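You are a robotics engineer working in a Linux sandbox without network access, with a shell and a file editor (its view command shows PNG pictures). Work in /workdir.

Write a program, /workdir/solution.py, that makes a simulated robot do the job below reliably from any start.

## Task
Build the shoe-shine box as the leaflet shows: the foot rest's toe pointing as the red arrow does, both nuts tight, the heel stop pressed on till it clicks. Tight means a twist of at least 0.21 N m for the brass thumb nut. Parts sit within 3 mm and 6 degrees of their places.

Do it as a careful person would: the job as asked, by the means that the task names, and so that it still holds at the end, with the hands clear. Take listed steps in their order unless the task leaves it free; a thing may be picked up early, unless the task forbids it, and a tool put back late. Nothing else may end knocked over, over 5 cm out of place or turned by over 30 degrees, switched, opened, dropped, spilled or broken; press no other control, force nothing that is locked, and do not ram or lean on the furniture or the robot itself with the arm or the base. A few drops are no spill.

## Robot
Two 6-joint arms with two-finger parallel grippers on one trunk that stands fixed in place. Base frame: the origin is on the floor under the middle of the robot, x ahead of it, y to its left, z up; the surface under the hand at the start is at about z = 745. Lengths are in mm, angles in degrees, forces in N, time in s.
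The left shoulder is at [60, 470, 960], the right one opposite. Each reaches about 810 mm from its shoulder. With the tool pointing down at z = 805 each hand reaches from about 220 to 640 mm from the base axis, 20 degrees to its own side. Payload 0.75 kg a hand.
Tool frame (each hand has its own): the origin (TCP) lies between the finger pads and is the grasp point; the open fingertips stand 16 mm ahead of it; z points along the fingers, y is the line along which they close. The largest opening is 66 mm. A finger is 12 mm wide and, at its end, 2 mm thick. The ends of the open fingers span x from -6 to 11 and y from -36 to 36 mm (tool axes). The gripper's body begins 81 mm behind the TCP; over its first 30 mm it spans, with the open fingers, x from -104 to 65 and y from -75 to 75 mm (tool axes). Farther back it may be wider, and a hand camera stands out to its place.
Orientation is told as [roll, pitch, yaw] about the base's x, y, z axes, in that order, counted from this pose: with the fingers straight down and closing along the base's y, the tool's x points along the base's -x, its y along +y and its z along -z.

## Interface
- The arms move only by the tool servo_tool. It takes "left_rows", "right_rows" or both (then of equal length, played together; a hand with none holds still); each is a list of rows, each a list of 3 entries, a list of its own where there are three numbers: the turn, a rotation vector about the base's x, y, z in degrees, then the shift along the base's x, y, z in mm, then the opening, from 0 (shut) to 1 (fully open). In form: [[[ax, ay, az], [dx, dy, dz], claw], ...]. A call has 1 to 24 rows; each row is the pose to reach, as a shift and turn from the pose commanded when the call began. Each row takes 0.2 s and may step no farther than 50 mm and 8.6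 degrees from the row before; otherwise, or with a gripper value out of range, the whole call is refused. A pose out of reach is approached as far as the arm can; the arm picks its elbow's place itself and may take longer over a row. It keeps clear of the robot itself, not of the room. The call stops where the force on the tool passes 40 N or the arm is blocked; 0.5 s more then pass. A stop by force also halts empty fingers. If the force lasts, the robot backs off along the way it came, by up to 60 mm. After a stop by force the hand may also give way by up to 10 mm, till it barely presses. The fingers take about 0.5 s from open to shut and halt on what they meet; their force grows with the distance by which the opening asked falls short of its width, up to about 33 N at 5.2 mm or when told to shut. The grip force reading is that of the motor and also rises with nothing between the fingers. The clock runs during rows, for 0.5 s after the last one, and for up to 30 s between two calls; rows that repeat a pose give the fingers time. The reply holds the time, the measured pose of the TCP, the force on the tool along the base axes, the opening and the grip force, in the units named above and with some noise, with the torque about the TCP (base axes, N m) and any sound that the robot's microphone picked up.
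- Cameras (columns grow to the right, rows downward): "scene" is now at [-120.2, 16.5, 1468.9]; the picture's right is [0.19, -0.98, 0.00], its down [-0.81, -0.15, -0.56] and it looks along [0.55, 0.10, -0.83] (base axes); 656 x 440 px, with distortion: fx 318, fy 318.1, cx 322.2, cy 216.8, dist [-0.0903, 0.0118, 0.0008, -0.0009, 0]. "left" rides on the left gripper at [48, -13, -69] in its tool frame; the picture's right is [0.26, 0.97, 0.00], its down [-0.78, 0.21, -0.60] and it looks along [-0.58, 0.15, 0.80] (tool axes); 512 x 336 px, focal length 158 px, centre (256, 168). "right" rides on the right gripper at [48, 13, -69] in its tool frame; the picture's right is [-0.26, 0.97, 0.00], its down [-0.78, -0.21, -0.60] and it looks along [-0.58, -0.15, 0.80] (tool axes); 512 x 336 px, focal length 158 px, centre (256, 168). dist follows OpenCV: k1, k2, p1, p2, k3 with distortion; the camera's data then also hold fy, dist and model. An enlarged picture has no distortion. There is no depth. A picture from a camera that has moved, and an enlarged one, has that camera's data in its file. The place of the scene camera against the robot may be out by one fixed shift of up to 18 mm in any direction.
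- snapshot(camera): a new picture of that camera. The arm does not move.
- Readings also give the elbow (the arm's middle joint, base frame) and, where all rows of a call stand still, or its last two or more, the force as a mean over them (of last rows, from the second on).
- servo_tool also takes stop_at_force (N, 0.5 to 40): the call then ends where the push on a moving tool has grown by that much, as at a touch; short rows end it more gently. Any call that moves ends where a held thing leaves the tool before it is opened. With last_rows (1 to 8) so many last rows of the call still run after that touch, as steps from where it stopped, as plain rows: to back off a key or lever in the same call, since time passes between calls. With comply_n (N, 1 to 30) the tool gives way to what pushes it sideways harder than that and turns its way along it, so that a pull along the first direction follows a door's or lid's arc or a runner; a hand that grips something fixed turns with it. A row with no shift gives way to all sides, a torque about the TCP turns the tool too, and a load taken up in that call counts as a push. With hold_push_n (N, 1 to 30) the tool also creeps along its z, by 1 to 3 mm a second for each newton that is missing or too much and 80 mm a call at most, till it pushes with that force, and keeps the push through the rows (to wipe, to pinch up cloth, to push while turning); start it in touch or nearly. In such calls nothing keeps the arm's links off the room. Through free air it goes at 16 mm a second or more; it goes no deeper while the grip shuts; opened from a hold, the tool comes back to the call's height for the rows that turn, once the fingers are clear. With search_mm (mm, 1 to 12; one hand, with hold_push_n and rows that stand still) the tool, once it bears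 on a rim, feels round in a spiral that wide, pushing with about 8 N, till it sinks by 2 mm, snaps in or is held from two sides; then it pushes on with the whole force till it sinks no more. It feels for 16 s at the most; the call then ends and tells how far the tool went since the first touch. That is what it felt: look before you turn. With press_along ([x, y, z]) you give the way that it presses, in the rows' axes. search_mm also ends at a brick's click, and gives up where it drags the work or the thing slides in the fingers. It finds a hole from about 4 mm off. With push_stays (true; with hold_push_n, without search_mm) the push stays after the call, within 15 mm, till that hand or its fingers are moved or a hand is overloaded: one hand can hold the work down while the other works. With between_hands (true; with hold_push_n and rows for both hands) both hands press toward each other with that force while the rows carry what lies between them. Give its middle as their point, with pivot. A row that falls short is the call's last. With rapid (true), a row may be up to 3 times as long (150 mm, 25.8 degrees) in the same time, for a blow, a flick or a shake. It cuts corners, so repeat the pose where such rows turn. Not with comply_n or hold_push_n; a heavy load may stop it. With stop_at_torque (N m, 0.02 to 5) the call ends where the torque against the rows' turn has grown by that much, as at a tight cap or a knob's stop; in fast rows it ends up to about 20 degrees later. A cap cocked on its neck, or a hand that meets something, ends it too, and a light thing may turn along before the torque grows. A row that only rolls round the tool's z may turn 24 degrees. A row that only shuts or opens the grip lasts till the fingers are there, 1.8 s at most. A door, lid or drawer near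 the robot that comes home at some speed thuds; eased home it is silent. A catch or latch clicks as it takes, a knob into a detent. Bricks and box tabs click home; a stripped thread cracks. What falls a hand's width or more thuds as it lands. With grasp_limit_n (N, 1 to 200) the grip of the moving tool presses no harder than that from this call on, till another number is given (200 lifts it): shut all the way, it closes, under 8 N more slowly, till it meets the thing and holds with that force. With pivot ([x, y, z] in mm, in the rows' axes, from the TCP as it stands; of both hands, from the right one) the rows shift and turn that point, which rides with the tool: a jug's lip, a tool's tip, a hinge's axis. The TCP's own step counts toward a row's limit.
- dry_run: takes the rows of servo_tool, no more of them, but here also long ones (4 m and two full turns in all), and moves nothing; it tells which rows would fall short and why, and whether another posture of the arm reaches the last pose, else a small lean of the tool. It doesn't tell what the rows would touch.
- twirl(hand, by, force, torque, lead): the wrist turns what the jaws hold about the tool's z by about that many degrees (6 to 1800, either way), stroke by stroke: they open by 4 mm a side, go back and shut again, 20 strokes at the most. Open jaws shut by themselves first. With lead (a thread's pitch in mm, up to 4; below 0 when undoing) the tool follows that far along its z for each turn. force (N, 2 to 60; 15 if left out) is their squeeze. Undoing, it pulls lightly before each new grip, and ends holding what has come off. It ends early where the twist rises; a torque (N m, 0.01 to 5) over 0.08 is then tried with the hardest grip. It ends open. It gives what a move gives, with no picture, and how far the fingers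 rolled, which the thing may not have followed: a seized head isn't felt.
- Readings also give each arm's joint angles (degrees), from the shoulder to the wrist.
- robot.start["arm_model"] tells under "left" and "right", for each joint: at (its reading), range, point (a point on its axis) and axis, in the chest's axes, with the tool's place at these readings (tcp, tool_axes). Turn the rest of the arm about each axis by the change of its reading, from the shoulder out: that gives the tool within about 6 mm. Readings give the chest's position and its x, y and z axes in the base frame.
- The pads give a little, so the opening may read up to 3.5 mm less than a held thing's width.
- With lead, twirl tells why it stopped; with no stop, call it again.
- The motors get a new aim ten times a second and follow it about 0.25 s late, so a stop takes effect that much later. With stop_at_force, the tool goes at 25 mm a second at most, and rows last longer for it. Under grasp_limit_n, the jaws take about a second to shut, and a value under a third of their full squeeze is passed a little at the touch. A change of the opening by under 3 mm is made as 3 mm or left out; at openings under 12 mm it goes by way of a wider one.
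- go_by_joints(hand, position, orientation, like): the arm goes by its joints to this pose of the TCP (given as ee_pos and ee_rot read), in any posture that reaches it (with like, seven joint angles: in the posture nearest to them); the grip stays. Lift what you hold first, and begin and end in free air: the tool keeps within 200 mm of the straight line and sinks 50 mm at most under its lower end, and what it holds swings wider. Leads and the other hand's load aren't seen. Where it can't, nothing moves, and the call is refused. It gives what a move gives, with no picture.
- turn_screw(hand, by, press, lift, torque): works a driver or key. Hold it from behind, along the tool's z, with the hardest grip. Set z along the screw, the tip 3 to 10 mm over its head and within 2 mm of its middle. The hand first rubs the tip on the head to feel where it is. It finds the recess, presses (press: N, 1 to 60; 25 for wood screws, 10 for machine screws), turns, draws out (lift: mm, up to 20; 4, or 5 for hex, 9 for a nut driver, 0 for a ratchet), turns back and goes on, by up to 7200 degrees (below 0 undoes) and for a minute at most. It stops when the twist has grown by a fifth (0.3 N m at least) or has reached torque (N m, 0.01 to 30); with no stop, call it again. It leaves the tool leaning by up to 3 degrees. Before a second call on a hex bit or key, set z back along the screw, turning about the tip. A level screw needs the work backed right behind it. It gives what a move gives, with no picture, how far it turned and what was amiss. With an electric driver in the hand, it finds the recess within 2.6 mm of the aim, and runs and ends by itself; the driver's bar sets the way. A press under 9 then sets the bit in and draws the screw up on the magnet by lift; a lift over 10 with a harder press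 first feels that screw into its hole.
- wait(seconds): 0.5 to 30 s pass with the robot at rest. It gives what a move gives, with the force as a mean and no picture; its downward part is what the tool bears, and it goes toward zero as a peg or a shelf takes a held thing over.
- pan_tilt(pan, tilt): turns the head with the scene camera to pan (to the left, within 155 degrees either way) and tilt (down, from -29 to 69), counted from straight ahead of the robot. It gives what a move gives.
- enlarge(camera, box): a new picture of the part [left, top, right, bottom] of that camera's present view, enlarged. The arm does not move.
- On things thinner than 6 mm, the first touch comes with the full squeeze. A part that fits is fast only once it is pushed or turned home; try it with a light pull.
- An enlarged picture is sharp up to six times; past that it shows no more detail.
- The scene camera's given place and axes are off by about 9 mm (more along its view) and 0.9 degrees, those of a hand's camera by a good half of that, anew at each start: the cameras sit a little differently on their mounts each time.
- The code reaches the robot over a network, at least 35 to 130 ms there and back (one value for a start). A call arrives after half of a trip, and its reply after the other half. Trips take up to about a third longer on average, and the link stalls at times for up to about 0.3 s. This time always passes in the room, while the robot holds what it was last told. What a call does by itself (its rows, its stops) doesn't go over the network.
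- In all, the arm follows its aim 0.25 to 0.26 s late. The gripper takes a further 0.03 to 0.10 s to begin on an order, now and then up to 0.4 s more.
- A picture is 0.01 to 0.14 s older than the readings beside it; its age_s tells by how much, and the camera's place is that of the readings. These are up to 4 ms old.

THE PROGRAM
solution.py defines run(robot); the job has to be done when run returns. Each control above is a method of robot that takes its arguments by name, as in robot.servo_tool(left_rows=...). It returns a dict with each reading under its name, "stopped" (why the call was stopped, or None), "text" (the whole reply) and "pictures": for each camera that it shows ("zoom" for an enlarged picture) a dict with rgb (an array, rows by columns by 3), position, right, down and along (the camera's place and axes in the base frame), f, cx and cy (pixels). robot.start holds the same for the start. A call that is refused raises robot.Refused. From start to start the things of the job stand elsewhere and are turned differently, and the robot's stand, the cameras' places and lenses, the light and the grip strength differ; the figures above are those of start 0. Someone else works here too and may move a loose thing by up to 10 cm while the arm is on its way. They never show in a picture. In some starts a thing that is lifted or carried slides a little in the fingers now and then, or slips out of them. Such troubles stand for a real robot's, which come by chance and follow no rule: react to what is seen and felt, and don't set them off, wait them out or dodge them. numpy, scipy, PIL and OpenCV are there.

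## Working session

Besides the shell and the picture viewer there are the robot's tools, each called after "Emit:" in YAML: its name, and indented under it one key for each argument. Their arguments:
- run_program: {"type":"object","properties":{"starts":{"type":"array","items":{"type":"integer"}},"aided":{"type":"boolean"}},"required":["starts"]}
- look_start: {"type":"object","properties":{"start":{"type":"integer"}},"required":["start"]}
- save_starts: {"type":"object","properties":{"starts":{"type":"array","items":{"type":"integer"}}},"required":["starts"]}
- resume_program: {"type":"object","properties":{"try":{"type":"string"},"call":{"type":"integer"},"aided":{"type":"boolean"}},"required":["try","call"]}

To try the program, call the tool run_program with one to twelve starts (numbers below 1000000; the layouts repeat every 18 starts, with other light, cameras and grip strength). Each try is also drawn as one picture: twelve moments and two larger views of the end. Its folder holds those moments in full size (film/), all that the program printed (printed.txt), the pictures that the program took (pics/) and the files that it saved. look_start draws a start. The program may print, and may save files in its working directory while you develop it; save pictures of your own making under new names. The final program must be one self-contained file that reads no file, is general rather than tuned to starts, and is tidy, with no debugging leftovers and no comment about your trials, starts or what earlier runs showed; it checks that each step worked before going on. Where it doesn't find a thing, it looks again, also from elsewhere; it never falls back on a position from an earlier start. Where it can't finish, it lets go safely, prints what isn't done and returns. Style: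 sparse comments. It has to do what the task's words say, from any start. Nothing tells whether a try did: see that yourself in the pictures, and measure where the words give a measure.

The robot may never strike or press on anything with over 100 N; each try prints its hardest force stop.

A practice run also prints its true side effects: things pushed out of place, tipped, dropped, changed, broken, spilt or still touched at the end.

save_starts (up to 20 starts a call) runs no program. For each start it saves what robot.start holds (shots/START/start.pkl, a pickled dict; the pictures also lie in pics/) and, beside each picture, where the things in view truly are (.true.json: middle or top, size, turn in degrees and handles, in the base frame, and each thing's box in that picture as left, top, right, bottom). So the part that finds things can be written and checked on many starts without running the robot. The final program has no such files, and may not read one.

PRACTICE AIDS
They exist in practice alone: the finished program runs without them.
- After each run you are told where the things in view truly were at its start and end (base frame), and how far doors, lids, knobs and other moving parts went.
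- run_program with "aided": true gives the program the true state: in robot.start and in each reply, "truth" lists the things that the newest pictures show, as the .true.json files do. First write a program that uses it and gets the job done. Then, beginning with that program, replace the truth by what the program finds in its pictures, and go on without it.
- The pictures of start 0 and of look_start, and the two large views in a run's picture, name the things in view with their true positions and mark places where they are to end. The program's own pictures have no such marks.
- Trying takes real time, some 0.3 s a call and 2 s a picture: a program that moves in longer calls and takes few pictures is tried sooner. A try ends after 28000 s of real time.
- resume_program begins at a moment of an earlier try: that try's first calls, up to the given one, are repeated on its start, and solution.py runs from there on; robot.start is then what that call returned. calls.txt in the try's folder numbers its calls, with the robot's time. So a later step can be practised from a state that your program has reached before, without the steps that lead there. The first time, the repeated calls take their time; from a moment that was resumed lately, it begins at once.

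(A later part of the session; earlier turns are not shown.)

```bash
cd /workdir; cat src/f_plan.py
```

```text
# ---------------------------------------------------------------- planning

Grasp = namedtuple("Grasp", "pose width opening cost fine")
Gate = namedtuple("Gate", "height end give")
Move = namedtuple("Move", "cost arm grasp target")
PAD = np.array([4.0, 0.0, 12.0])
HOVER, SPARE = 9.0, 13.0
WALLS = ("side wall", "end wall", "divider")


class Step:
    """One part's place in the floor's frame.

    A gate is a height at which the part meets its mates, with one of its two ends and how far the mates give.
    A part that has to be fastened stands `proud` of its place until then.
    """

    def __init__(self, kind, place, turns, *gates, aside=0, proud=0):
        self.kind, self.poses, self.aside, self.proud = kind, [place @ turn for turn in turns], flat(aside, 0), proud
        self.gates = [Gate(height, np.array([x, y, 0.0]), give) for height, x, y, give in gates]
        self.side = 1 if kind in WALLS + ("post",) else -1
        self.part, self.done = None, False


def leaflet_steps():
    any_turn = [flat(0, 0, 0, a * DEG) for a in range(0, 360, 30)]
    return [[Step("post", flat(112 * a, 66 * b, 7, k * np.pi / 2), [EYE], (14, 0, 0, 0)) for k, (a, b) in enumerate(CORNERS)],
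            [Step("side wall", flat(0, 73.5 * s, 21), HALF_TURNS, (84, 104, 0, 1.5)) for s in SIGNS],
            [Step("end wall", flat(119.5 * s, 0, 21, np.pi / 2), HALF_TURNS, (84, 58, 0, 1.2), aside=11 * s) for s in SIGNS],
            [Step("divider", flat(0, 0, 21, np.pi / 2), HALF_TURNS, (55, 70, 0, 0), (37, 70, 0, 1.2), (18, 73, 0, 0))],
            [Step("rail", flat(112 * s, 0, 105), HALF_TURNS, (38, 0, 0, 0), (23, 0, 0, 0), (12, 0, 66, 0)) for s in SIGNS],
            [Step("bridge", flat(0, 0, 119), HALF_TURNS, (24, 112, 0, 0), (9, 112, 0, 0))],
            [Step("nut", flat(112 * s, 0, 133), any_turn, (10, 0, 0, 0), proud=5.7) for s in SIGNS],
            [Step("pillar", flat(45 * s, 0, 133), any_turn, (11, 0, 0, 0)) for s in SIGNS],
            [Step("foot rest", flat(0, 0, 168), [EYE], (11, 45, 0, 0))],
            [Step("heel stop", flat(-77, 0, 181), HALF_TURNS, (9, 0, 0, 0), proud=1.4)]]


def grasps_at(pad, point, azimuth, width, tilts, cost=0.0, fine=True):
    """Tool poses in a part's frame that close along a level line; only `fine` ones are used to fit the part."""
    for tilt, roll in itertools.product(tilts, (0, np.pi)):
        R = rot_z(azimuth * DEG) @ rot_y(tilt * DEG) @ DOWN @ rot_z(roll)
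        yield Grasp(pose(point - R @ pad, R), width, min(width + SPARE, 66), cost, fine)


@functools.lru_cache(None)
def grasps(kind):
    some, many, circle, sides = range(-36, 37, 6), [*range(-110, 111, 10), -55, 55], range(0, 180, 15), range(0, 360, 90)
    sets = {
        "post": [((0, 0, z), a, 28, many, c) for z, c in ((78, 0), (86, 0.3), (58, 0.5)) for a in (0, 90)]
        + [((0, 0, 107), a, 8, (45, 52, 57, 62), 1.5, False) for a in range(0, 360, 10)]
        + [(rot_z((a + off) * DEG) @ (4, 0, z), a + off, 28 + 0.3 * abs(off), (70, 90, 110), 1 + abs(off) / 12, False)
           for z in (22, 32, 58, 78) for a in sides for off in (-22, -12, 12, 22)]
        + [(rot_z(a * DEG) @ (shallow, 0, z), a, 28, range(60, 121, 15), 0.8 + shallow / 10, False)
           for z in (22, 32, 44, 80) for a in sides for shallow in (0, 7)],
        "side wall": [((x * s, 0, 41), 0, 6, some, c) for x, c in ((11, 0), (35, 1.5)) for s in SIGNS],
        "end wall": [((x * s, 0, z), 0, 6, some, (x / 36) ** 2 + (z - 69) / 10) for x in (16, 22, 28, 34) for z in (69, 75) for s in SIGNS],
        "divider": [((x, 0, 42), 0, 6, some, abs(x) / 25) for x in (-25, 0, 25)],
        "rail": [((0, y, 8.5), 90, 28, some, abs(y) / 30, abs(y) < 30) for y in (-68, -45, -20, 0, 20, 45, 68)],
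        "bridge": [((x, 0, 8.5), 0, 40, some, abs(x) / 25, abs(x) < 30) for x in (-75, -18, 0, 18, 75)],
        "foot rest": [((x, 0, 8), 0, 51 + 0.126 * (x + 20), some, abs(x - 5) / 25, abs(x) < 30) for x in (-40, -15, 5, 25)],
        "nut": [((0, 0, 7.5), a, 29, (0,)) for a in circle] + [((0, 0, 10), a, 29, (-35, -25, -15, 15, 25, 35), 0, False) for a in circle],
        "pillar": [((0, 0, 28), a, 28, range(-48, 49, 12)) for a in circle],
        "heel stop": [((0, 0, 10), a, w, tilts, (a == 0) / 3, tilts is not some) for a, w in ((90, 17.8), (0, 37.6)) for tilts in ((0,), some)]}
    model, pad = MODELS[kind], PAD * [kind != "nut", 1, 1]
    return [g for s in sets[kind] for g in grasps_at(pad, *s)
            if gap(BODY, g.pose, model, EYE, 9) > 8 and gap(blind_fingers(round(g.opening)), g.pose, model, EYE, 3) > 2]


def backed(M, distance):
    """The tool drawn upward within the plane of its fingers."""
    return pose(distance * unit(UP - M[2, 1] * M[:3, 1])) @ M


def levelled(R):
    """The nearest turn with one of its axes plumb."""
    k = np.argmax(abs(R[2]))
    axis = R[:, k] * np.sign(R[2, k])
    return rotmat(unit(np.cross(axis, UP)) * acos(axis[2])) @ R


def heading(arm, point):
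    return np.arctan2(*(point - arm.shoulder)[1::-1])


def cheapest(moves):
    return sorted((m for m in moves if m.cost < np.inf), key=lambda m: m.cost)


def effort(arm, M, rise, lean=False):
    """Strain of working at a tool pose and `rise` above it; with `lean`, the tool may lean to reach."""
    if M[2, 2] > -0.25:
        return np.inf
    costs = []
    for wanted in (M, raised(M, rise)):
        reached = arm.leaned(wanted) if lean else wanted
        q = arm.ik(reached)
        if q is None:
            return np.inf
        costs.append(arm.strain(q) + (norm(reached[:3, 2] - wanted[:3, 2]) / (2 * DEG)) ** 2)
    return max(costs)


def roomy(arm, M, grasp, things, least=2.0):
    """Whether the hand can come to this grasp, shut there and leave."""
    stages = [(0, grasp.opening), (14, grasp.opening), (30, grasp.opening), (50, grasp.opening), (0, grasp.width)]
    postures = ((arm.ik(backed(M, d), True), width) for d, width in stages)
    return all(q is not None and arm.clearance(q, width, things, None, max(least, 0) + 1) > least for q, width in postures)


def free_height(thing, things):
    """How far a thing has to go up to be out of whatever it stands in."""
    return next((h for h in range(4, 100, 4) if all(
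        gap(thing.model, raised(thing.world, h), t.model, t.world, 3) > 2 for t in things if t is not thing)), 100)


def picks(arms, thing, things):
    """The grasps that are in reach and free, the easiest first."""
    others, rise = [t for t in things if t is not thing], free_height(thing, things) + 2
    moves = cheapest(Move(g.cost + 0.6 * effort(arm, thing.world @ g.pose, rise, True), arm, g, None)
                     for arm in arms for g in grasps(thing.kind))
    for narrower, least in ((0, 2), (5, 0.5), (6, -2.5)):
        tight = (m._replace(grasp=m.grasp._replace(opening=m.grasp.opening - narrower)) for m in moves[:260])
        free = [m for m in tight if roomy(m.arm, thing.world @ m.grasp.pose, m.grasp, others, least)]
        if free:
            break
    return free


def fittings(moves, floor, steps):
    """Each pick carried on to each open place."""
    return cheapest(Move(m.cost + 0.7 * (m.arm.side != step.side) + 1.5 * effort(m.arm, floor @ M @ m.grasp.pose, step.gates[0].height + HOVER),
                         m.arm, m.grasp, (step, M)) for m in moves if m.grasp.fine for step in steps for M in step.poses)


def direct_move(moves, thing, floor, steps, things):
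    others = [t for t in things if t is not thing]
    return next((m for least in (5.5, 1)[thing.kind not in WALLS:] for m in fittings(moves, floor, steps)
                 if roomy(m.arm, floor @ m.target[1] @ m.grasp.pose, m.grasp, others, least)), None)


def takers(arms, kind, floor, steps, upright):
    """Grasps that lead on from a resting part, with what is then left to do as their cost."""
    ends = fittings([Move(g.cost, arm, g, None) for arm in arms for g in grasps(kind)], floor, steps)
    best = []
    for arm in arms:
        own = cheapest({id(m.grasp): m for m in ends[::-1] if m.arm is arm and (upright or m.grasp.pose[2, 2] > -0.87)}.values())
        best += own[:24] if upright else own[:36]
    worker = next(arm for arm in arms if arm.side == steps[0].side)
    if kind == "post":
        return best + [Move(3.0, worker, g, None) for g in grasps(kind) if not upright and g.cost == 0 and abs(g.pose[2, 2] + 0.7) < 0.08]
    return best + [Move(2.2 + g.cost, worker, g, None) for g in grasps(kind) if not g.fine][::3]


def free_spots(table, taken):
    """Spots on the bare table, and the room around each."""
    spots = np.array([p for p in itertools.product(range(250, 700, 25), range(-550, 680, 25)) if cv2.pointPolygonTest(table, p, True) > 50])
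    for model, M in taken:
        spots = spots[model.distance(apply(inv(M), np.c_[spots, np.full(len(spots), TABLE_Z + 3)])) > 0]
    room = cKDTree(np.vstack([apply(M, model.cloud) for model, M in taken])[:, :2]).query(spots)[0]
    return spots[room > 34], room[room > 34]


def on_table(model, M, table):
    corners = apply(M, box(*zip(model.low, model.high), 0)[0])[:, :2]
    return corners[:, 0].min() > 208 and all(cv2.pointPolygonTest(table, tuple(p), False) > 0 for p in corners)


def staged_move(arms, moves, thing, floor, steps, things, table, keep_off):
    """One of the picks, carried on to a free spot on the table from which the part is fitted most easily."""
    others, kind, source = [t for t in things if t is not thing], thing.kind, thing.world
    taken = [(t.model, t.world) for t in others] + [(MODELS["floor"], M) for M in keep_off]
    rests = [np.eye(3)] + [levelled(source[:3, :3])] * int(source[2, 2] < 0.9)
    moves = moves[:8] + moves[8::len(moves) // (8 if len(rests) == 1 else 40) + 1]
    spots, room = free_spots(table, taken)
    if not moves or not len(spots):
        return None
    giver = norm(spots - moves[0].arm.shoulder[:2], axis=1)
    taker = norm(spots - next(arm for arm in arms if arm.side == steps[0].side).shoulder[:2], axis=1)
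    away, roominess = norm(spots - source[:2, 3], axis=1), np.minimum(room, 60 + thing.model.radius / 2)
    ranks = [abs(taker - 450) / 4 + away / 10, abs(giver - 590) / 2 + away / 20, np.maximum(np.maximum(giver, taker), 550) / 2 + away / 4]
    chosen, options = [], []
    for n, rank in enumerate(ranks):
        for k in np.argsort(rank - roominess):
            if len(chosen) < 6 * (n + 1) and all(norm(spots[k] - spots[j]) > 40 for j in chosen):
                chosen.append(k)
    for rest in rests:
        later = takers(arms, kind, floor, steps, rest is rests[0])
        for k, yaw in itertools.product(chosen, range(0, 360, 15 if kind not in ROUND else 45)):
            M = rest_on(kind, rot_z(yaw * DEG) @ rest, *spots[k])
            if on_table(thing.model, M, table) and (room[k] > thing.model.radius + 18
                                                    or all(gap(thing.model, M, model, W, 19) > 18 for model, W in taken)):
                puts = cheapest(m._replace(cost=m.cost + 0.6 * effort(m.arm, M @ m.grasp.pose, 8)) for m in moves)[:2]
                takes = puts and cheapest(m._replace(cost=m.cost + 0.6 * effort(m.arm, M @ m.grasp.pose, 8)) for m in later)[:3]
                crowding = (max(90 - room[k], 0) / 60) ** 2 + away[k] / 1000
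                options += [(a.cost + b.cost + crowding, M, (a, b)) for a in puts for b in takes]
                options += [(a.cost + 8 + taker[k] / 200 + crowding, M, (a,)) for a in puts[:1]]
    for cost, M, pair in sorted(options, key=lambda o: o[0]):
        if all(roomy(m.arm, M @ m.grasp.pose, m.grasp, others) for m in pair):
            return Move(cost, pair[0].arm, pair[0].grasp, M)
    return None


def rake_move(arms, thing, things):
    """A stroke of the shut fingers that draws a low part nearer: the grasp is its first pose, the target its last."""
    others, model, strokes = [t for t in things if t is not thing], thing.model, []
    longest = model.lengthwise * (model.high - model.low)
    for arm, share, swing in itertools.product(arms, (-0.42, 0.42), (0, -30, 30)):
        point = apply(thing.world, model.centre + share * longest) * [1, 1, 0] + (TABLE_Z + 7) * UP
        out = rot_z(heading(arm, point) + swing * DEG)[:, 0]
        crossed = [t for t in others if gap(model, pose(-50 * out) @ thing.world, t.model, t.world, 3) < 2]
        for tilt, behind in itertools.product(range(0, 55, 3), range(20, 60, 2)):
            turns = [rot_z(heading(arm, point)) @ rot_y(-a * DEG) @ DOWN for a in (tilt, 0.75 * tilt)]
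            A, B = (pose(point + d * out - R @ TIP, R) for d, R in zip((behind, -65), turns))
            postures = [arm.ik(M) for M in (A, raised(A, 20), blend(A, B, 0.5), B)]
            if all(q is not None for q in postures) and gap(blind_fingers(0), A, model, thing.world) > 5 - tilt / 6 and all(
                    arm.clearance(q, 0, others, None, 2) > 1 for q in postures):
                cost = arm.strain(postures[0]) + abs(swing) / 30 + sum(1 if t.model.radius < 30 else 9 for t in crossed)
                strokes.append(Move(cost, arm, Grasp(inv(thing.world) @ A, 0, 0, 0, False), inv(thing.world) @ B))
                break
    return min(strokes, key=lambda m: m.cost, default=None)


def slanted(arm, point, tilt, swing, roll):
    """A tool that leans back toward its shoulder, or `swing` degrees aside of it."""
    return rot_z(heading(arm, point) + swing * DEG) @ rot_y(-tilt * DEG) @ DOWN @ rot_z(roll * DEG)


def apart(arms, postures):
    return min(gap(*a, *b, 60) for a in arms[0].shape(postures[0], 66)[:3] for b in arms[1].shape(postures[1], 66)[:3])


def touch(arm, point, *slant):
    """The tool pose with the lowest corner of its fingertips on a point."""
    R = slanted(arm, point, *slant)
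    return pose(point - R @ (TIP - [np.clip(50 * R[2, 0], -5, 5), 0, 0]), R)


def press_slants(arms, points):
    """Slants for the hand that holds down and the one that presses, as upright as they can be side by side."""
    slants = list(itertools.product(range(0, 50, 5), (0, -25, 25), (0, 180)))
    ranked = [sorted((effort(arm, touch(arm, p, *s), 35) + weight * (s[0] / 30) ** 2, s) for s in slants)
              for arm, p, weight in zip(arms, points, (0, 2))]
    for (a, hold), (b, press) in sorted(itertools.product(*ranked), key=lambda pair: pair[0][0] + pair[1][0]):
        if a + b < np.inf and all(apart(arms, [arms[0].ik(touch(arms[0], points[0], *hold)),
                                               arms[1].ik(raised(touch(arms[1], points[1], *press), h))]) > 24 for h in (0, 35)):
            return hold, press
    raise Setback("the hands can't both reach the foot rest")


def rod_grasp(arm, floor, end, *slant):
    p = apply(floor, (112 * end, 0, 120))
    R = slanted(arm, p, *slant)
    return pose(p - R @ PAD, R)


def rod_holds(arms, poses, ends, fitted):
    """A hold on its rod for each arm that lasts through these poses of the floor, with the postures."""
    ranked = []
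    for arm, end in zip(arms, ends):
        holds = [(end, *h) for h in itertools.product(range(0, 60, 6), (0, -25, 25, -70, 70), (0, 180))]
        costs = [max(effort(arm, rod_grasp(arm, M, *h), 15) for M in (poses[0], poses[len(poses) // 2], poses[-1])) for h in holds]
        ranked.append([(c, h) for c, h in sorted(zip(costs, holds))[:30] if c < 4.5 and all(
            gap(blind_fingers(26), inv(M) @ rod_grasp(arm, M, *h), t.model, t.local, 4) > 3 for t in fitted for M in (poses[0], poses[-1]))][:12])
    for (_, left), (_, right) in sorted(itertools.product(*ranked), key=lambda pair: pair[0][0] + pair[1][0]):
        postures = [[arm.ik(rod_grasp(arm, M, *h)) for arm, h in zip(arms, (left, right))] for M in poses]
        if all(q is not None for qs in postures for q in qs) and all(apart(arms, qs) > 20 for qs in postures[::2]):
            return (left, right), postures
    return None


def stretch(arm, floor):
    """How far the arm has to reach to the farthest wall."""
    return norm(apply(floor, [(119, 0, 0), (-119, 0, 0), (0, 73, 0), (0, -73, 0)])[:, :2] - arm.shoulder[:2], axis=1).max()


def floor_move(arms, worker, floor, things):
    """How to carry the floor by its rods to where the worker reaches it well: legs of (poses, holds), and what is in the way."""
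    fixed = [t for t in things if t.kind in ("rack", "leaflet")]
    parts = [t for t in things if t.parent is None and t is not floor and t not in fixed]
    model, start = floor.model, floor.world
    before = {t: gap(model, start, t.model, t.world, 15) for t in fixed + parts}

    def touched(poses, among, margin):
        return [t for t in among if before[t] < 2 and t in parts
                or any(gap(model, M, t.model, t.world, 15) < min(margin, before[t] - 1.5) for M in poses)]

    sites = []
    for x, y, turn, way in itertools.product(range(302, 440, 12), range(0, 190, 10), (0, -8, 8, -15, 15, -22, 22), SIGNS):
        M = flat(x, y * worker.side, TABLE_Z, (90 * way + turn) * DEG)
        swing, far = abs(wrap(yaw_of(M) - yaw_of(start))), stretch(worker, M)
        if apply(M, model.body)[:, 0].min() > 198 and swing < 115 * DEG and far < 604:
            sites.append(((max(far - 532, 0) / 25) ** 2 + x / 50 + y / 150 + (turn / 12) ** 2 + swing, M))
    sites = itertools.islice(((c, M) for c, M in sorted(sites, key=lambda s: s[0])
                              if all(gap(model, M, t.model, t.world, 12) > 11 for t in fixed)), 12)
    ways = []
    for cost, M in sites:
        for dx, dy, share in [(0, 0, 0.5)] + list(itertools.product((-50, 0, -115), (-60, -120, 0), (0, 0.5, 1))):
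            via = pose((start[:3, 3] + M[:3, 3]) / 2 + (dx, dy, 0), blend(start, M, share)[:3, :3])
            poses = [blend(A, B, k / 8) for A, B in ((start, via), (via, M)) for k in range(1, 9)]
            if min(apply(P, model.body)[:, 0].min() for P in poses) > 196 and not touched(poses, fixed, 10):
                in_way = touched(poses[1::2], parts, 14)
                ways.append((cost + len(in_way) + np.hypot(dx, dy) / 200 + abs(share - 0.5) / 2, [start] + poses))
                if not in_way or len(ways) % 4 == 0:
                    break
    for _, poses in sorted(ways, key=lambda w: w[0]):
        ends = [np.sign(poses[-1][1, 0]) * arm.side for arm in arms]
        for cuts in ((0, 16), (0, 8, 16), (0, 3, 9, 16)):
            legs = [(poses[a:b + 1], rod_holds(arms, poses[a:b + 1], ends, family(floor, things)[1:])) for a, b in zip(cuts, cuts[1:])]
            if all(holds for _, holds in legs):
                brushed = [t for t in parts if any(arm.clearance(q, 40, [t], None, 13) < 12
                                                   for _, holds in legs for qs in holds[1][::2] for arm, q in zip(arms, qs))]
                return [(leg, holds[0]) for leg, holds in legs], list(dict.fromkeys(touched(poses, parts, 14) + brushed))
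    return None
```

```bash
cd /workdir; cat src/e_arm.py; sed -n 120,216p src/c_vision.py
```

```text
# ---------------------------------------------------------------- the arms

UPPER, BEND, FOREARM, WRIST = np.hypot(59.5, 300), np.arctan2(59.5, 300), 300.0, 199.75
JOINT_LOW, JOINT_HIGH = np.array([[-110, -80, 13, -105, 8, -165], [110, 69.3, 170, 105, 124, 165]]) * DEG
REACH = UPPER + FOREARM - 4
TIP = np.array([4.0, 0.0, 16.0])
BODY = Model(box((-38, 15), 150, (-105, -72), ROBOT), box((-40, 42), 84, (-200, -62), ROBOT), box((33, 67), 66, (-105, -58), ROBOT),
             box((-104, -35), 60, (-135, -81), ROBOT), box(100, 110, (-250, -150), ROBOT), step=6.0)
LINK = Model(box(90, 100, (-45, 320), ROBOT), step=12.0)
BASE_PLATE = Frame(np.eye(4), model=Model(box((-200, 183), 1200, (700, 838), ROBOT), step=20.0))
EYE = np.eye(4)
HAND_SIZE, HAND_FOCUS = np.array([512, 336]), 157.8
GIVE = np.array([0.22, 0.22, 0.3, 1, 1, 1]) * DEG / 1000
TREMOR, BEATS = np.array([0.22, 0.3, 0.35, 0.3, 0.3, 0.3]) * DEG, np.array([4, 2, 2, 5, 6, 7])


class Setback(Exception):
    """A step that failed in a way that a fresh look may mend."""


@functools.lru_cache(None)
def blind_fingers(width):
    return fingers(width, ROBOT)


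class Arm:
    """Joint angles are the readings plus calibrated offsets; `bias` is what the last look found left over at the tool."""

    def __init__(self, name):
        self.name, self.side = name, 1 if name == "left" else -1
        self.shoulder = np.array([60.0, 470 * self.side, 960])
        along = unit(np.array([-0.578, 0.1535 * self.side, 0.8015]))
        down = unit(np.cross(along, [0.2565 * self.side, 0.9665, 0]))
        self.mount = pose((47.84, -12.63 * self.side, -69.04), np.c_[np.cross(down, along), down, along])
        self.offsets, self.bias, self.tool, self.held, self.cloth = np.zeros(6), EYE, Frame(EYE), None, None
        self.opening, self.aim, self.slack, self.adrift = 66.0, np.zeros(6), np.zeros(6), False
        self.grasp, self.origin, self.target, self.held_width, self.tries = None, None, None, 0.0, 0
        # Per joint: what the gravity model leaves over and a factor on the friction band, with their covariance.
        self.play = np.c_[np.zeros(6), np.ones(6)]
        self.play_cov = np.tile(np.diag([0.15 * DEG, 0.25]) ** 2, (6, 1, 1))

    def chain(self, q):
        R0 = rot_z(q[0])
        R1, R2 = R0 @ rot_y(q[1] + BEND), R0 @ rot_y(q[1] + q[2])
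        elbow = self.shoulder + UPPER * R1[:, 2]
        R = R2 @ rot_z(q[3]) @ rot_y(q[4]) @ rot_z(q[5])
        return pose(self.shoulder, R1), pose(elbow, R2), pose(elbow + FOREARM * R2[:, 2] + WRIST * R[:, 2], R)

    def fk(self, q):
        return self.chain(q)[2]

    def jacobian(self, q):
        """In the tool's axes."""
        upper, fore, M = self.chain(q)
        wrist = M[:3, 3] - WRIST * M[:3, 2]
        axes = np.array([UP, upper[:3, 1], upper[:3, 1], fore[:3, 2], fore[:3, :3] @ rot_z(q[3])[:, 1], M[:3, 2]])
        lever = M[:3, 3] - np.array([self.shoulder, self.shoulder, fore[:3, 3], wrist, wrist, wrist])
        return np.vstack([M[:3, :3].T @ np.cross(axes, lever).T, M[:3, :3].T @ axes.T])

    def leaned(self, M):
        """The pose, leaned a little about the fingertips where that brings the wrist within reach."""
        w = M[:3, 3] - WRIST * M[:3, 2] - self.shoulder
        if norm(w) <= REACH:
            return M
        axis, tip = np.cross(M[:3, 2], unit(w)), apply(M, TIP)
        angle = min((norm(w) - REACH) / ((WRIST + TIP[2]) * norm(axis) + 1), 4.5 * DEG)
        return pose(tip, rotmat(angle * unit(axis))) @ pose(-tip) @ M

    def ik(self, M, draw_in=False):
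        """Joint angles for a pose, or None; with draw_in, a pose out of reach is leaned and pulled toward the shoulder."""
        M = self.leaned(M) if draw_in else M
        w = M[:3, 3] - WRIST * M[:3, 2] - self.shoulder
        r, most = np.hypot(w[0], w[1]), REACH + 3.7 * (not draw_in)
        if r * r + w[2] ** 2 > most ** 2:
            if not draw_in or abs(w[2]) > most:
                return None
            r = np.sqrt(most ** 2 - w[2] ** 2)
        bend = acos((r * r + w[2] ** 2 - UPPER ** 2 - FOREARM ** 2) / (2 * UPPER * FOREARM))
        q0 = np.arctan2(w[1], w[0])
        q1 = np.arctan2(r, w[2]) - np.arctan2(FOREARM * np.sin(bend), UPPER + FOREARM * np.cos(bend)) - BEND
        R = (rot_z(q0) @ rot_y(q1 + bend + BEND)).T @ M[:3, :3]
        q = np.array([q0, q1, bend + BEND, np.arctan2(R[1, 2], R[0, 2]), acos(R[2, 2]), np.arctan2(R[2, 1], -R[2, 0])])
        within = np.clip(q, JOINT_LOW + self.offsets, JOINT_HIGH + self.offsets)
        return within if abs(q - within).max() <= 2.5 * DEG * draw_in else None

    def sag(self, q):
        """How far gravity draws each joint from its aim."""
        upper, fore, M = self.chain(q)
        out = np.array([np.cos(q[0]), np.sin(q[0]), 0])
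        a, b, c = upper[:3, 2] @ out, fore[:3, 2] @ out, M[:3, 2] @ out
        elbow = 3.75 * b + 0.74 * c
        return np.array([0, 0.15 * (6.15 * a + elbow), 0.2 * elbow, 0, 0, 0]) * DEG

    def read(self, reply):
        name = self.name
        q = np.delete(reply[name + "_joint angles"], 2) * DEG * ([-1, 1, 1, -1, 1, -1] if self.side > 0 else 1)
        M = pose(reply[name + "_ee_pos"], Rotation.from_euler("xyz", reply[name + "_ee_rot"], degrees=True).as_matrix() @ DOWN)
        scale = 1 / spread(0.03, 0.03)
        J = np.vstack([self.jacobian(q) * scale[:, None], np.eye(6) / (0.03 * DEG)])
        self.reading = q + np.linalg.lstsq(J, np.r_[untwist(inv(self.fk(q)) @ M) * scale, np.zeros(6)], rcond=None)[0]
        self.width, self.force = reply[name + "_grip_width"], np.array(reply[name + "_wrist_force"])
        self.twist = -M[:3, 2] @ reply[name + "_wrist_torque"]
        self.tool.local = self.fk(self.q) @ self.bias

    @property
    def q(self):
        return self.reading + self.offsets

    @property
    def gripping(self):
        return self.width > 0.75 * self.held_width - 2.6

    def band(self, q):
        """The half width of each joint's friction band; the shoulder's grows with its load."""
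        return np.array([0.24, 0.2, 0.42, 0.16, 0.14, 0.28]) * DEG + [0, 0.5 * abs(self.sag(q)[1]), 0, 0, 0, 0]

    def aim_for(self, q, slack):
        return q - self.offsets - self.sag(q) - self.play[:, 0] + self.play[:, 1] * self.band(q) * slack

    def halt(self):
        """After a stop the commanded pose is only roughly known."""
        self.aim, self.slack, self.adrift = self.aim_for(self.q, 0), np.zeros(6), True

    def aims(self, path):
        """Aims that take the joints along a path, each one leading its joint by the friction band."""
        aims, before = [], self.q
        for q in path:
            self.slack = np.clip(self.slack + (q - before) / (0.025 * DEG), -1, 1)
            aims.append(self.aim_for(q, self.slack))
            before = q
        return aims

    def learn(self, start):
        """Updates the friction model after a move through free air."""
        miss, band = self.aim_for(self.q, self.slack) - self.aim, self.band(self.q)
        for j, travel in enumerate(self.reading - start):
            P = self.play_cov[j]
            P += np.diag([min(0.1 * abs(travel), 0.06 * DEG), 0.02]) ** 2
            if travel * self.slack[j] > 0.5 * DEG and abs(miss[j]) < 1.2 * DEG:
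                h = np.array([1, -self.slack[j] * band[j]])
                gain = P @ h / (h @ P @ h + (0.15 * DEG + 0.1 * band[j] + 0.01 * abs(travel)) ** 2)
                self.play[j] += gain * miss[j]
                P -= np.outer(gain, h @ P)
        self.play[:, 1] = np.clip(self.play[:, 1], 0.4, 2)

    def shape(self, q, width):
        upper, fore, M = self.chain(q)
        return [(blind_fingers(round(width)), M), (BODY, M), (LINK, fore), (LINK, upper)]

    def solids(self, q=None):
        return [Frame(M, model=model) for model, M in self.shape(self.q if q is None else q, self.width)]

    def clearance(self, q, width, things, load=None, enough=30.0):
        """Least gap between the arm, with a (model, pose in the tool) load, and the things or the table."""
        shape = self.shape(q, width)[:3]
        shape += [(load[0], shape[0][1] @ load[1])] if load else []
        least = enough
        for k, (model, M) in enumerate(shape):
            extra = (0, 4, 10, 0)[k]
            low = (model.corners @ M[2, :3]).min() + M[2, 3]
            least = min(least, low - TABLE_Z - extra)
            for thing in things + [BASE_PLATE]:
                W = thing.world
                if least > -3 and low - extra - least < W[2, 3] + (thing.model.body @ W[2, :3]).max() + 130 * (thing.kind == "floor"):
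                    least = min(least, gap(model, M, thing.model, W, max(least, 0) + extra) - extra)
        return least

    def strain(self, q):
        """How much a posture costs in precision."""
        tilt = acos(-self.fk(q)[2, 2]) / DEG
        near_limit = np.maximum(1 - np.minimum(q - JOINT_LOW, JOINT_HIGH - q) / (np.array([1, 5, 28, 25, 18, 12]) * DEG), 0)
        return (tilt / 45) ** 2 + 3 * (near_limit ** 2).sum() + 0.05 * abs(q[5])

    def line(self, A, B, step=12.0):
        """Joint path of a straight move, with a short first row to take up the slack."""
        length = max(norm(B[:3, 3] - A[:3, 3]), 250 * norm(rotvec(B[:3, :3] @ A[:3, :3].T)))
        n = int(length / step) + 1
        shares = ([0.7 / length] if length / n > 2.5 else []) + [(k + 1) / n for k in range(n)]
        return [self.ik(blend(A, B, s) @ inv(self.bias), True) for s in shares]

    def sweep(self, a, b, step=36.0):
        """Joint path of a move that is straight in the joints."""
        poses = [self.fk(a + (b - a) * k / 4) for k in range(5)]
        length = 4 * max(max(norm(B[:3, 3] - A[:3, 3]), 330 * norm(rotvec(B[:3, :3] @ A[:3, :3].T))) for A, B in zip(poses, poses[1:]))
        n = int(length / step) + 1
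        return [a + (b - a) * (k + 1) / n for k in range(n)]

    def rise(self, q, things, load, least):
        """Postures above this one, 20 mm apart, as far up as they are free."""
        path, M = [q], self.fk(q)
        while len(path) < 17:
            q = self.ik(raised(M, 20 * len(path)), True)
            if q is None or self.clearance(q, self.opening, things, load, 12) < least:
                return
            path.append(q)
            yield q

    def route(self, goal, things):
        """A free joint path to the goal: up, across and down, as low as it can be."""
        load = self.held and (self.held.model, self.held.local)
        ends = [self.clearance(q, self.opening, things, load, 19) - 1 for q in (self.q, goal)]
        across = self.sweep(self.q, goal, 15)
        if len(across) < 9 and all(self.clearance(q, self.opening, things, load, 19) > min(ends) for q in across):
            return self.sweep(self.q, goal)
        up, down = ([q] + list(self.rise(q, things, load, min(end, 6))) for q, end in zip((self.q, goal), ends))
        free = [[k for k, q in enumerate(side) if self.clearance(q, self.opening, things, load, 19) > 18] for side in (up, down)]
        for i, j in sorted(itertools.product(*[ks[::2] + ks[-1:] for ks in free]), key=lambda ij: sum(ij) + max(ij)):
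            across = self.sweep(up[i], down[j], 18)
            if all(self.clearance(q, self.opening, things, load, 19) > 18 for q in across[len(across) // 2::-1] + across[len(across) // 2:]):
                return up[1:i + 1] + up[i:i + 1] * (i > 0) + self.sweep(up[i], down[j]) + down[j::-1] * (j > 0)
        return None


class Rig:
    """The robot: both arms and the three cameras."""

    def __init__(self, robot):
        self.robot, self.arms = robot, [Arm("left"), Arm("right")]
        self.head, self.lens, self.cloth, self.clicked = Frame(EYE), None, None, False
        self.take(robot.start)

    def take(self, reply):
        self.reply = reply
        self.clicked |= bool(re.search("heard.*(click|snap)", reply["text"]))
        for arm in self.arms:
            arm.read(reply)

    def other(self, arm):
        return self.arms[arm is self.arms[0]]

    def send(self, aims):
        """Plays joint aims, the same number for each arm given."""
        tracks = {arm: [arm.aim] + list(track) for arm, track in aims.items()}
        pieces = [1] + [max(len(arm.sweep(t[k], t[k + 1], 45)) for arm, t in tracks.items()) for k in range(len(next(iter(aims.values()))))]
        tracks = {arm: [t[k - 1] + (t[k] - t[k - 1]) * (i + 1) / pieces[k] for k in range(1, len(t)) for i in range(pieces[k])]
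                  for arm, t in tracks.items()}
        for k in range(0, sum(pieces) - 1, 24):
            rows = {}
            for arm, track in tracks.items():
                A = arm.fk(arm.aim)
                rows[arm] = [[(rotvec(B[:3, :3] @ A[:3, :3].T) / DEG).tolist(), (B[:3, 3] - A[:3, 3]).tolist(), arm.opening / 66]
                             for B in map(arm.fk, track[k:k + 24])]
                arm.aim = track[k:k + 24][-1]
            self.play(rows)

    def play(self, rows, **options):
        try:
            self.take(self.robot.servo_tool(**{arm.name + "_rows": own for arm, own in rows.items()}, **options))
            stopped = self.reply["stopped"]
        except self.robot.Refused as refusal:
            stopped = "refused: %s" % refusal
        if stopped:
            for arm in rows:
                arm.halt()
            if "torque" not in stopped:
                raise Setback(stopped)

    def follow(self, arm, path, free=True):
        if not path or any(q is None for q in path):
            raise Setback("the %s arm has no free way" % arm.name)
        start, fast = arm.reading, len(arm.sweep(([arm.q] + path)[-2], path[-1], 13)) > 1
        self.send({arm: arm.aims(path + path[-1:] * 2 * fast)})
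        if free and not arm.adrift:
            arm.learn(start)

    def straight(self, arm, M, step=12.0, free=True):
        self.follow(arm, arm.line(arm.tool.world, M, step), free)

    def settle(self, arm, M, points=(TIP,), within=1.5, tries=2):
        """Corrects until these points of the tool are where the pose M puts them."""
        for _ in range(tries):
            if norm(apply(M, points) - apply(arm.tool.world, points), axis=1).max() < within:
                break
            self.straight(arm, M)

    def shake(self, arm, poses, size=1.0):
        """Goes through the poses with trembling joints, which frees them of friction and lets a part find its hole."""
        aims, k = [], np.arange(len(poses))
        sizes = np.minimum(np.minimum(k + 1, 2) / 2, k[::-1] / 5)
        for M, n, share in zip(poses, k, sizes):
            q = arm.ik(M @ inv(arm.bias), True)
            if q is None:
                raise Setback("the %s arm doesn't reach" % arm.name)
            aims.append(arm.aim_for(q, 0) + share * (arm.band(q) * arm.play[:, 1] + size * TREMOR) * (1 - 2 * (2 * n // BEATS % 2)) * [1, 1, -1, -1, 1, -1])
        arm.slack = np.zeros(6)
        self.send({arm: aims})

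    def roll(self, arm, turn, step=23.5 * DEG, **options):
        """Turns the last joint alone."""
        angles = np.linspace(0, turn, int(abs(turn) / step) + 2)[1:]
        rows = [[(arm.fk(arm.aim)[:3, 2] * a / DEG).tolist(), [0, 0, 0], arm.opening / 66] for a in angles]
        arm.aim, before = arm.aim + [0, 0, 0, 0, 0, turn], arm.q[5]
        self.play({arm: (rows + rows[-1:])[:24]}, **options)
        turned = flat(0, 0, 0, arm.q[5] - before)
        arm.bias = inv(turned) @ arm.bias @ turned
        arm.read(self.reply)

    def lean(self, arm, q, forces):
        """Presses straight down with these forces in turn, from a posture of touch."""
        give = -GIVE * (arm.fk(q)[2, :3] @ arm.jacobian(q)[:3])
        self.send({arm: arm.aims([q + force * give for force in forces])})

    def relax(self, arm):
        arm.slack = np.zeros(6)
        self.send({arm: [arm.aim_for(arm.q, arm.slack)]})

    def grip(self, arm, width):
        arm.opening = float(np.clip(width, 0, 66))
        self.send({arm: [arm.aim] * 2})

    def reset(self, arm):
        """Goes by the joints to where the arm is, after which its commanded pose is known exactly."""
        arm.halt()
        M = arm.fk(arm.aim)
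        like = np.insert(arm.aim * ([-1, 1, 1, -1, 1, -1] if arm.side > 0 else 1), 2, 0) / DEG
        orientation = Rotation.from_matrix(M[:3, :3] @ DOWN).as_euler("xyz", degrees=True)
        with suppress(self.robot.Refused):
            self.take(self.robot.go_by_joints(hand=arm.name, position=M[:3, 3].tolist(), orientation=orientation.tolist(), like=like.tolist()))
            arm.adrift = False

    def enlarge(self, camera, uv, size, zoom=6):
        low, high = uv.min(0), uv.max(0)
        half = size / 2 * np.clip(((high - low) / size).max(), 1 / zoom, 1)
        centre = np.clip((low + high) / 2, half, size - half)
        reply = self.robot.enlarge(camera=camera, box=[int(round(v)) for v in np.r_[centre - half, centre + half]])
        return reply["pictures"]["zoom"]

    def scene_picture(self, points):
        lens = self.lens
        p = apply(inv(self.head.world), points)
        xy = p[:, :2] / p[:, 2:]
        r2 = (xy * xy).sum(1, keepdims=True)
        uv = lens["f"] * xy * (1 + lens["dist"][0] * r2 + lens["dist"][1] * r2 * r2) + [lens["cx"], lens["cy"]]
        return self.enlarge("scene", uv, np.array(lens["rgb"].shape[1::-1]))

    def scene_view(self, picture, frame=None):
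        return View(picture, frame or self.head, self.cloth, self.arms[0].solids() + self.arms[1].solids() + [BASE_PLATE])

    def hand_view(self, arm, points):
        """An enlarged picture that holds the points; it is valid until the arm moves."""
        camera = Frame(arm.mount, arm.tool)
        p = apply(inv(camera.world), points)
        uv = np.clip(HAND_SIZE / 2 + HAND_FOCUS * p[:, :2] / np.maximum(p[:, 2:], 10), 0, HAND_SIZE)
        blockers = [Frame(EYE, arm.tool, blind_fingers(round(arm.width))), BASE_PLATE] + self.other(arm).solids()
        return View(self.enlarge(arm.name, uv, HAND_SIZE), camera, arm.cloth, blockers)
        grid = self.uv[:, None] + offsets[:, None] * self.across[:, None]
        rgb = sum(view.colours(grid + s * along[:, None]) for s in (-2, 0, 2)) / 3
        slope = norm(rgb[:, 2:] - rgb[:, :-2], axis=2)
        lo, mid, hi = slope[:, 1:-3], slope[:, 2:-2], slope[:, 3:-1]
        before, after = rgb[:, :-6], rgb[:, 6:]
        contrast = norm(after - before, axis=2) / (0.06 * np.minimum(before, after).mean(2) + 7)
        score = ((mid >= lo) & (mid > hi) & view.holds(grid[:, 3:-3], 2)) * contrast ** 3 / (1 + contrast ** 3)
        score *= np.minimum(mid / (0.25 * norm(after - before, axis=2) + 1e-6), 1) ** 2
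        for side, rgb in enumerate((before, after)):
            material = self.material[side][:, None]
            floor = np.where(material == CLOTH, 0.3, 0.1)
            score *= floor + (1 - floor) * likeness(view, rgb, material)
        rise = self.normal[1, :, 2] - self.normal[0, :, 2]
        lit = (self.material[0] == self.material[1]) & (abs(rise) > 0.7)
        score[lit[:, None] & ((after - before).sum(2) * rise[:, None] < 0)] *= 0.2
        best, rows = np.argsort(-score, axis=1)[:, :4], np.arange(self.count)[:, None]
        self.weight = score[rows, best]
        self.offset = best - self.reach + np.clip(0.5 * (hi - lo) / np.maximum(2 * mid - lo - hi, 1e-6), -0.5, 0.5)[rows, best]

    def jacobian(self, frames):
        view, p = self.view, self.p
        camera = view.frame.world
        pull = np.c_[self.across, -(self.across * p[:, :2]).sum(1) / p[:, 2]] * (view.f / p[:, 2:])
        columns = []
        for frame in frames:
            sign = (frame in self.thing.chain()) - (frame in view.frame.chain())
            M = inv(frame.world) @ camera
            force = sign * pull @ M[:3, :3].T
            columns += [force, np.cross(apply(M, p), force)]
        return np.hstack(columns)

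    def support(self, within=1.3):
        """Number of points that have their edge where the model puts it."""
        return (self.weight * np.exp(-0.5 * (self.offset / within) ** 2)).max(1).sum() if self.count else 0.0

    def share(self, within=1.3):
        return self.support(within) / max(self.count, 12)


def pooled(edges):
    return sum(e.support() for e in edges) / max(sum(e.count for e in edges), 12)


def settle(J, offset, weight, info, pull, x, widths):
    """Robust least squares, narrowing in on the edge candidates."""
    for width in widths:
        w = weight * np.exp(-0.5 * ((offset - (J @ x)[:, None]) / width) ** 2)
        total = w.sum(1)
        trust = total / (total + 0.1) / max(width, 2.0) ** 2
        H = (J.T * trust) @ J + info
        x = np.linalg.solve(H, J.T @ (trust * (w * offset).sum(1) / (total + 1e-9)) + pull)
    return x, H, np.log1p(w.max(1) / 0.1).sum()


def fit(pairs, free, things=(), reach=None, rounds=(6, 4)):
    """Moves the free frames until the models lie on the pictures' edges.

    pairs: (view, thing); free: frame -> six standard deviations or a covariance, in its own axes.
    Returns the edges of each pair and the covariance of the frames.
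    """
    frames = list(free)
    prior = [frame.local for frame in frames]
    cov = block_diag(*[np.diag(s ** 2) if s.ndim == 1 else s for s in free.values()]) + 1e-12 * np.eye(6 * len(frames))
    H = info = inv(cov)
    for k, span in enumerate(((reach,) if reach else ()) + rounds):
        edges = [e for e in (Edges(view, thing, things, span) for view, thing in pairs) if e.count]
        if not edges:
            break
        J = np.vstack([e.jacobian(frames) for e in edges])
        offset, weight = np.vstack([e.offset for e in edges]), np.vstack([e.weight for e in edges])
        away = np.concatenate([untwist(inv(M) @ frame.local) for M, frame in zip(prior, frames)])
        starts, widths = [np.zeros(len(info))], [2.5, 2, 1.5, 1.2, 1.2]
        if reach and k == 0:
            trials = np.random.default_rng(0).standard_normal((1500, len(info))) @ np.linalg.cholesky(cov).T
            some = slice(None, None, len(J) // 250 + 1)
            width = max(reach / 9, 2.0)
            miss = (offset[some] - (trials @ J[some].T)[..., None]).astype(np.float32) / width
            votes = (weight[some].astype(np.float32) / (1 + miss * miss) ** 2).max(2).sum(1)
            starts += list(trials[np.argsort(-votes)[:7]])
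            widths = [width * 1.3, width, width, width * 0.7, 2.5, 2, 2, 1.5]
        results = [settle(J, offset, weight, info, -info @ away, x, widths) for x in starts]
        x, H, _ = max(results, key=lambda r: r[2] - 3 * (r[0] + away) @ info @ (r[0] + away))
        for frame, v in zip(frames, x.reshape(-1, 6)):
            frame.local = frame.local @ twist(v)
    return [Edges(view, thing, things, 4) for view, thing in pairs], inv(H)


def mosaic(tiles, f=1000.0):
    """Joins enlarged pictures from one camera pose."""
    ends = [(np.array([[0, 0], t["rgb"].shape[1::-1]]) - [t["cx"], t["cy"]]) * f / t["f"] for t in tiles]
    low, high = np.floor(np.min(ends, (0, 1))), np.max(ends, (0, 1))
    rgb = np.zeros((*(high - low).astype(int)[::-1], 3), np.uint8)
    for tile, (corner, _) in sorted(zip(tiles, ends), key=lambda pair: pair[0]["f"]):
        k = f / tile["f"]
        cv2.warpAffine(tile["rgb"], np.c_[k * np.eye(2), corner - low + (k - 1) / 2], rgb.shape[1::-1], rgb,
                       cv2.INTER_LINEAR, cv2.BORDER_TRANSPARENT)
    return dict(tiles[0], rgb=rgb, f=f, cx=-low[0], cy=-low[1])
```

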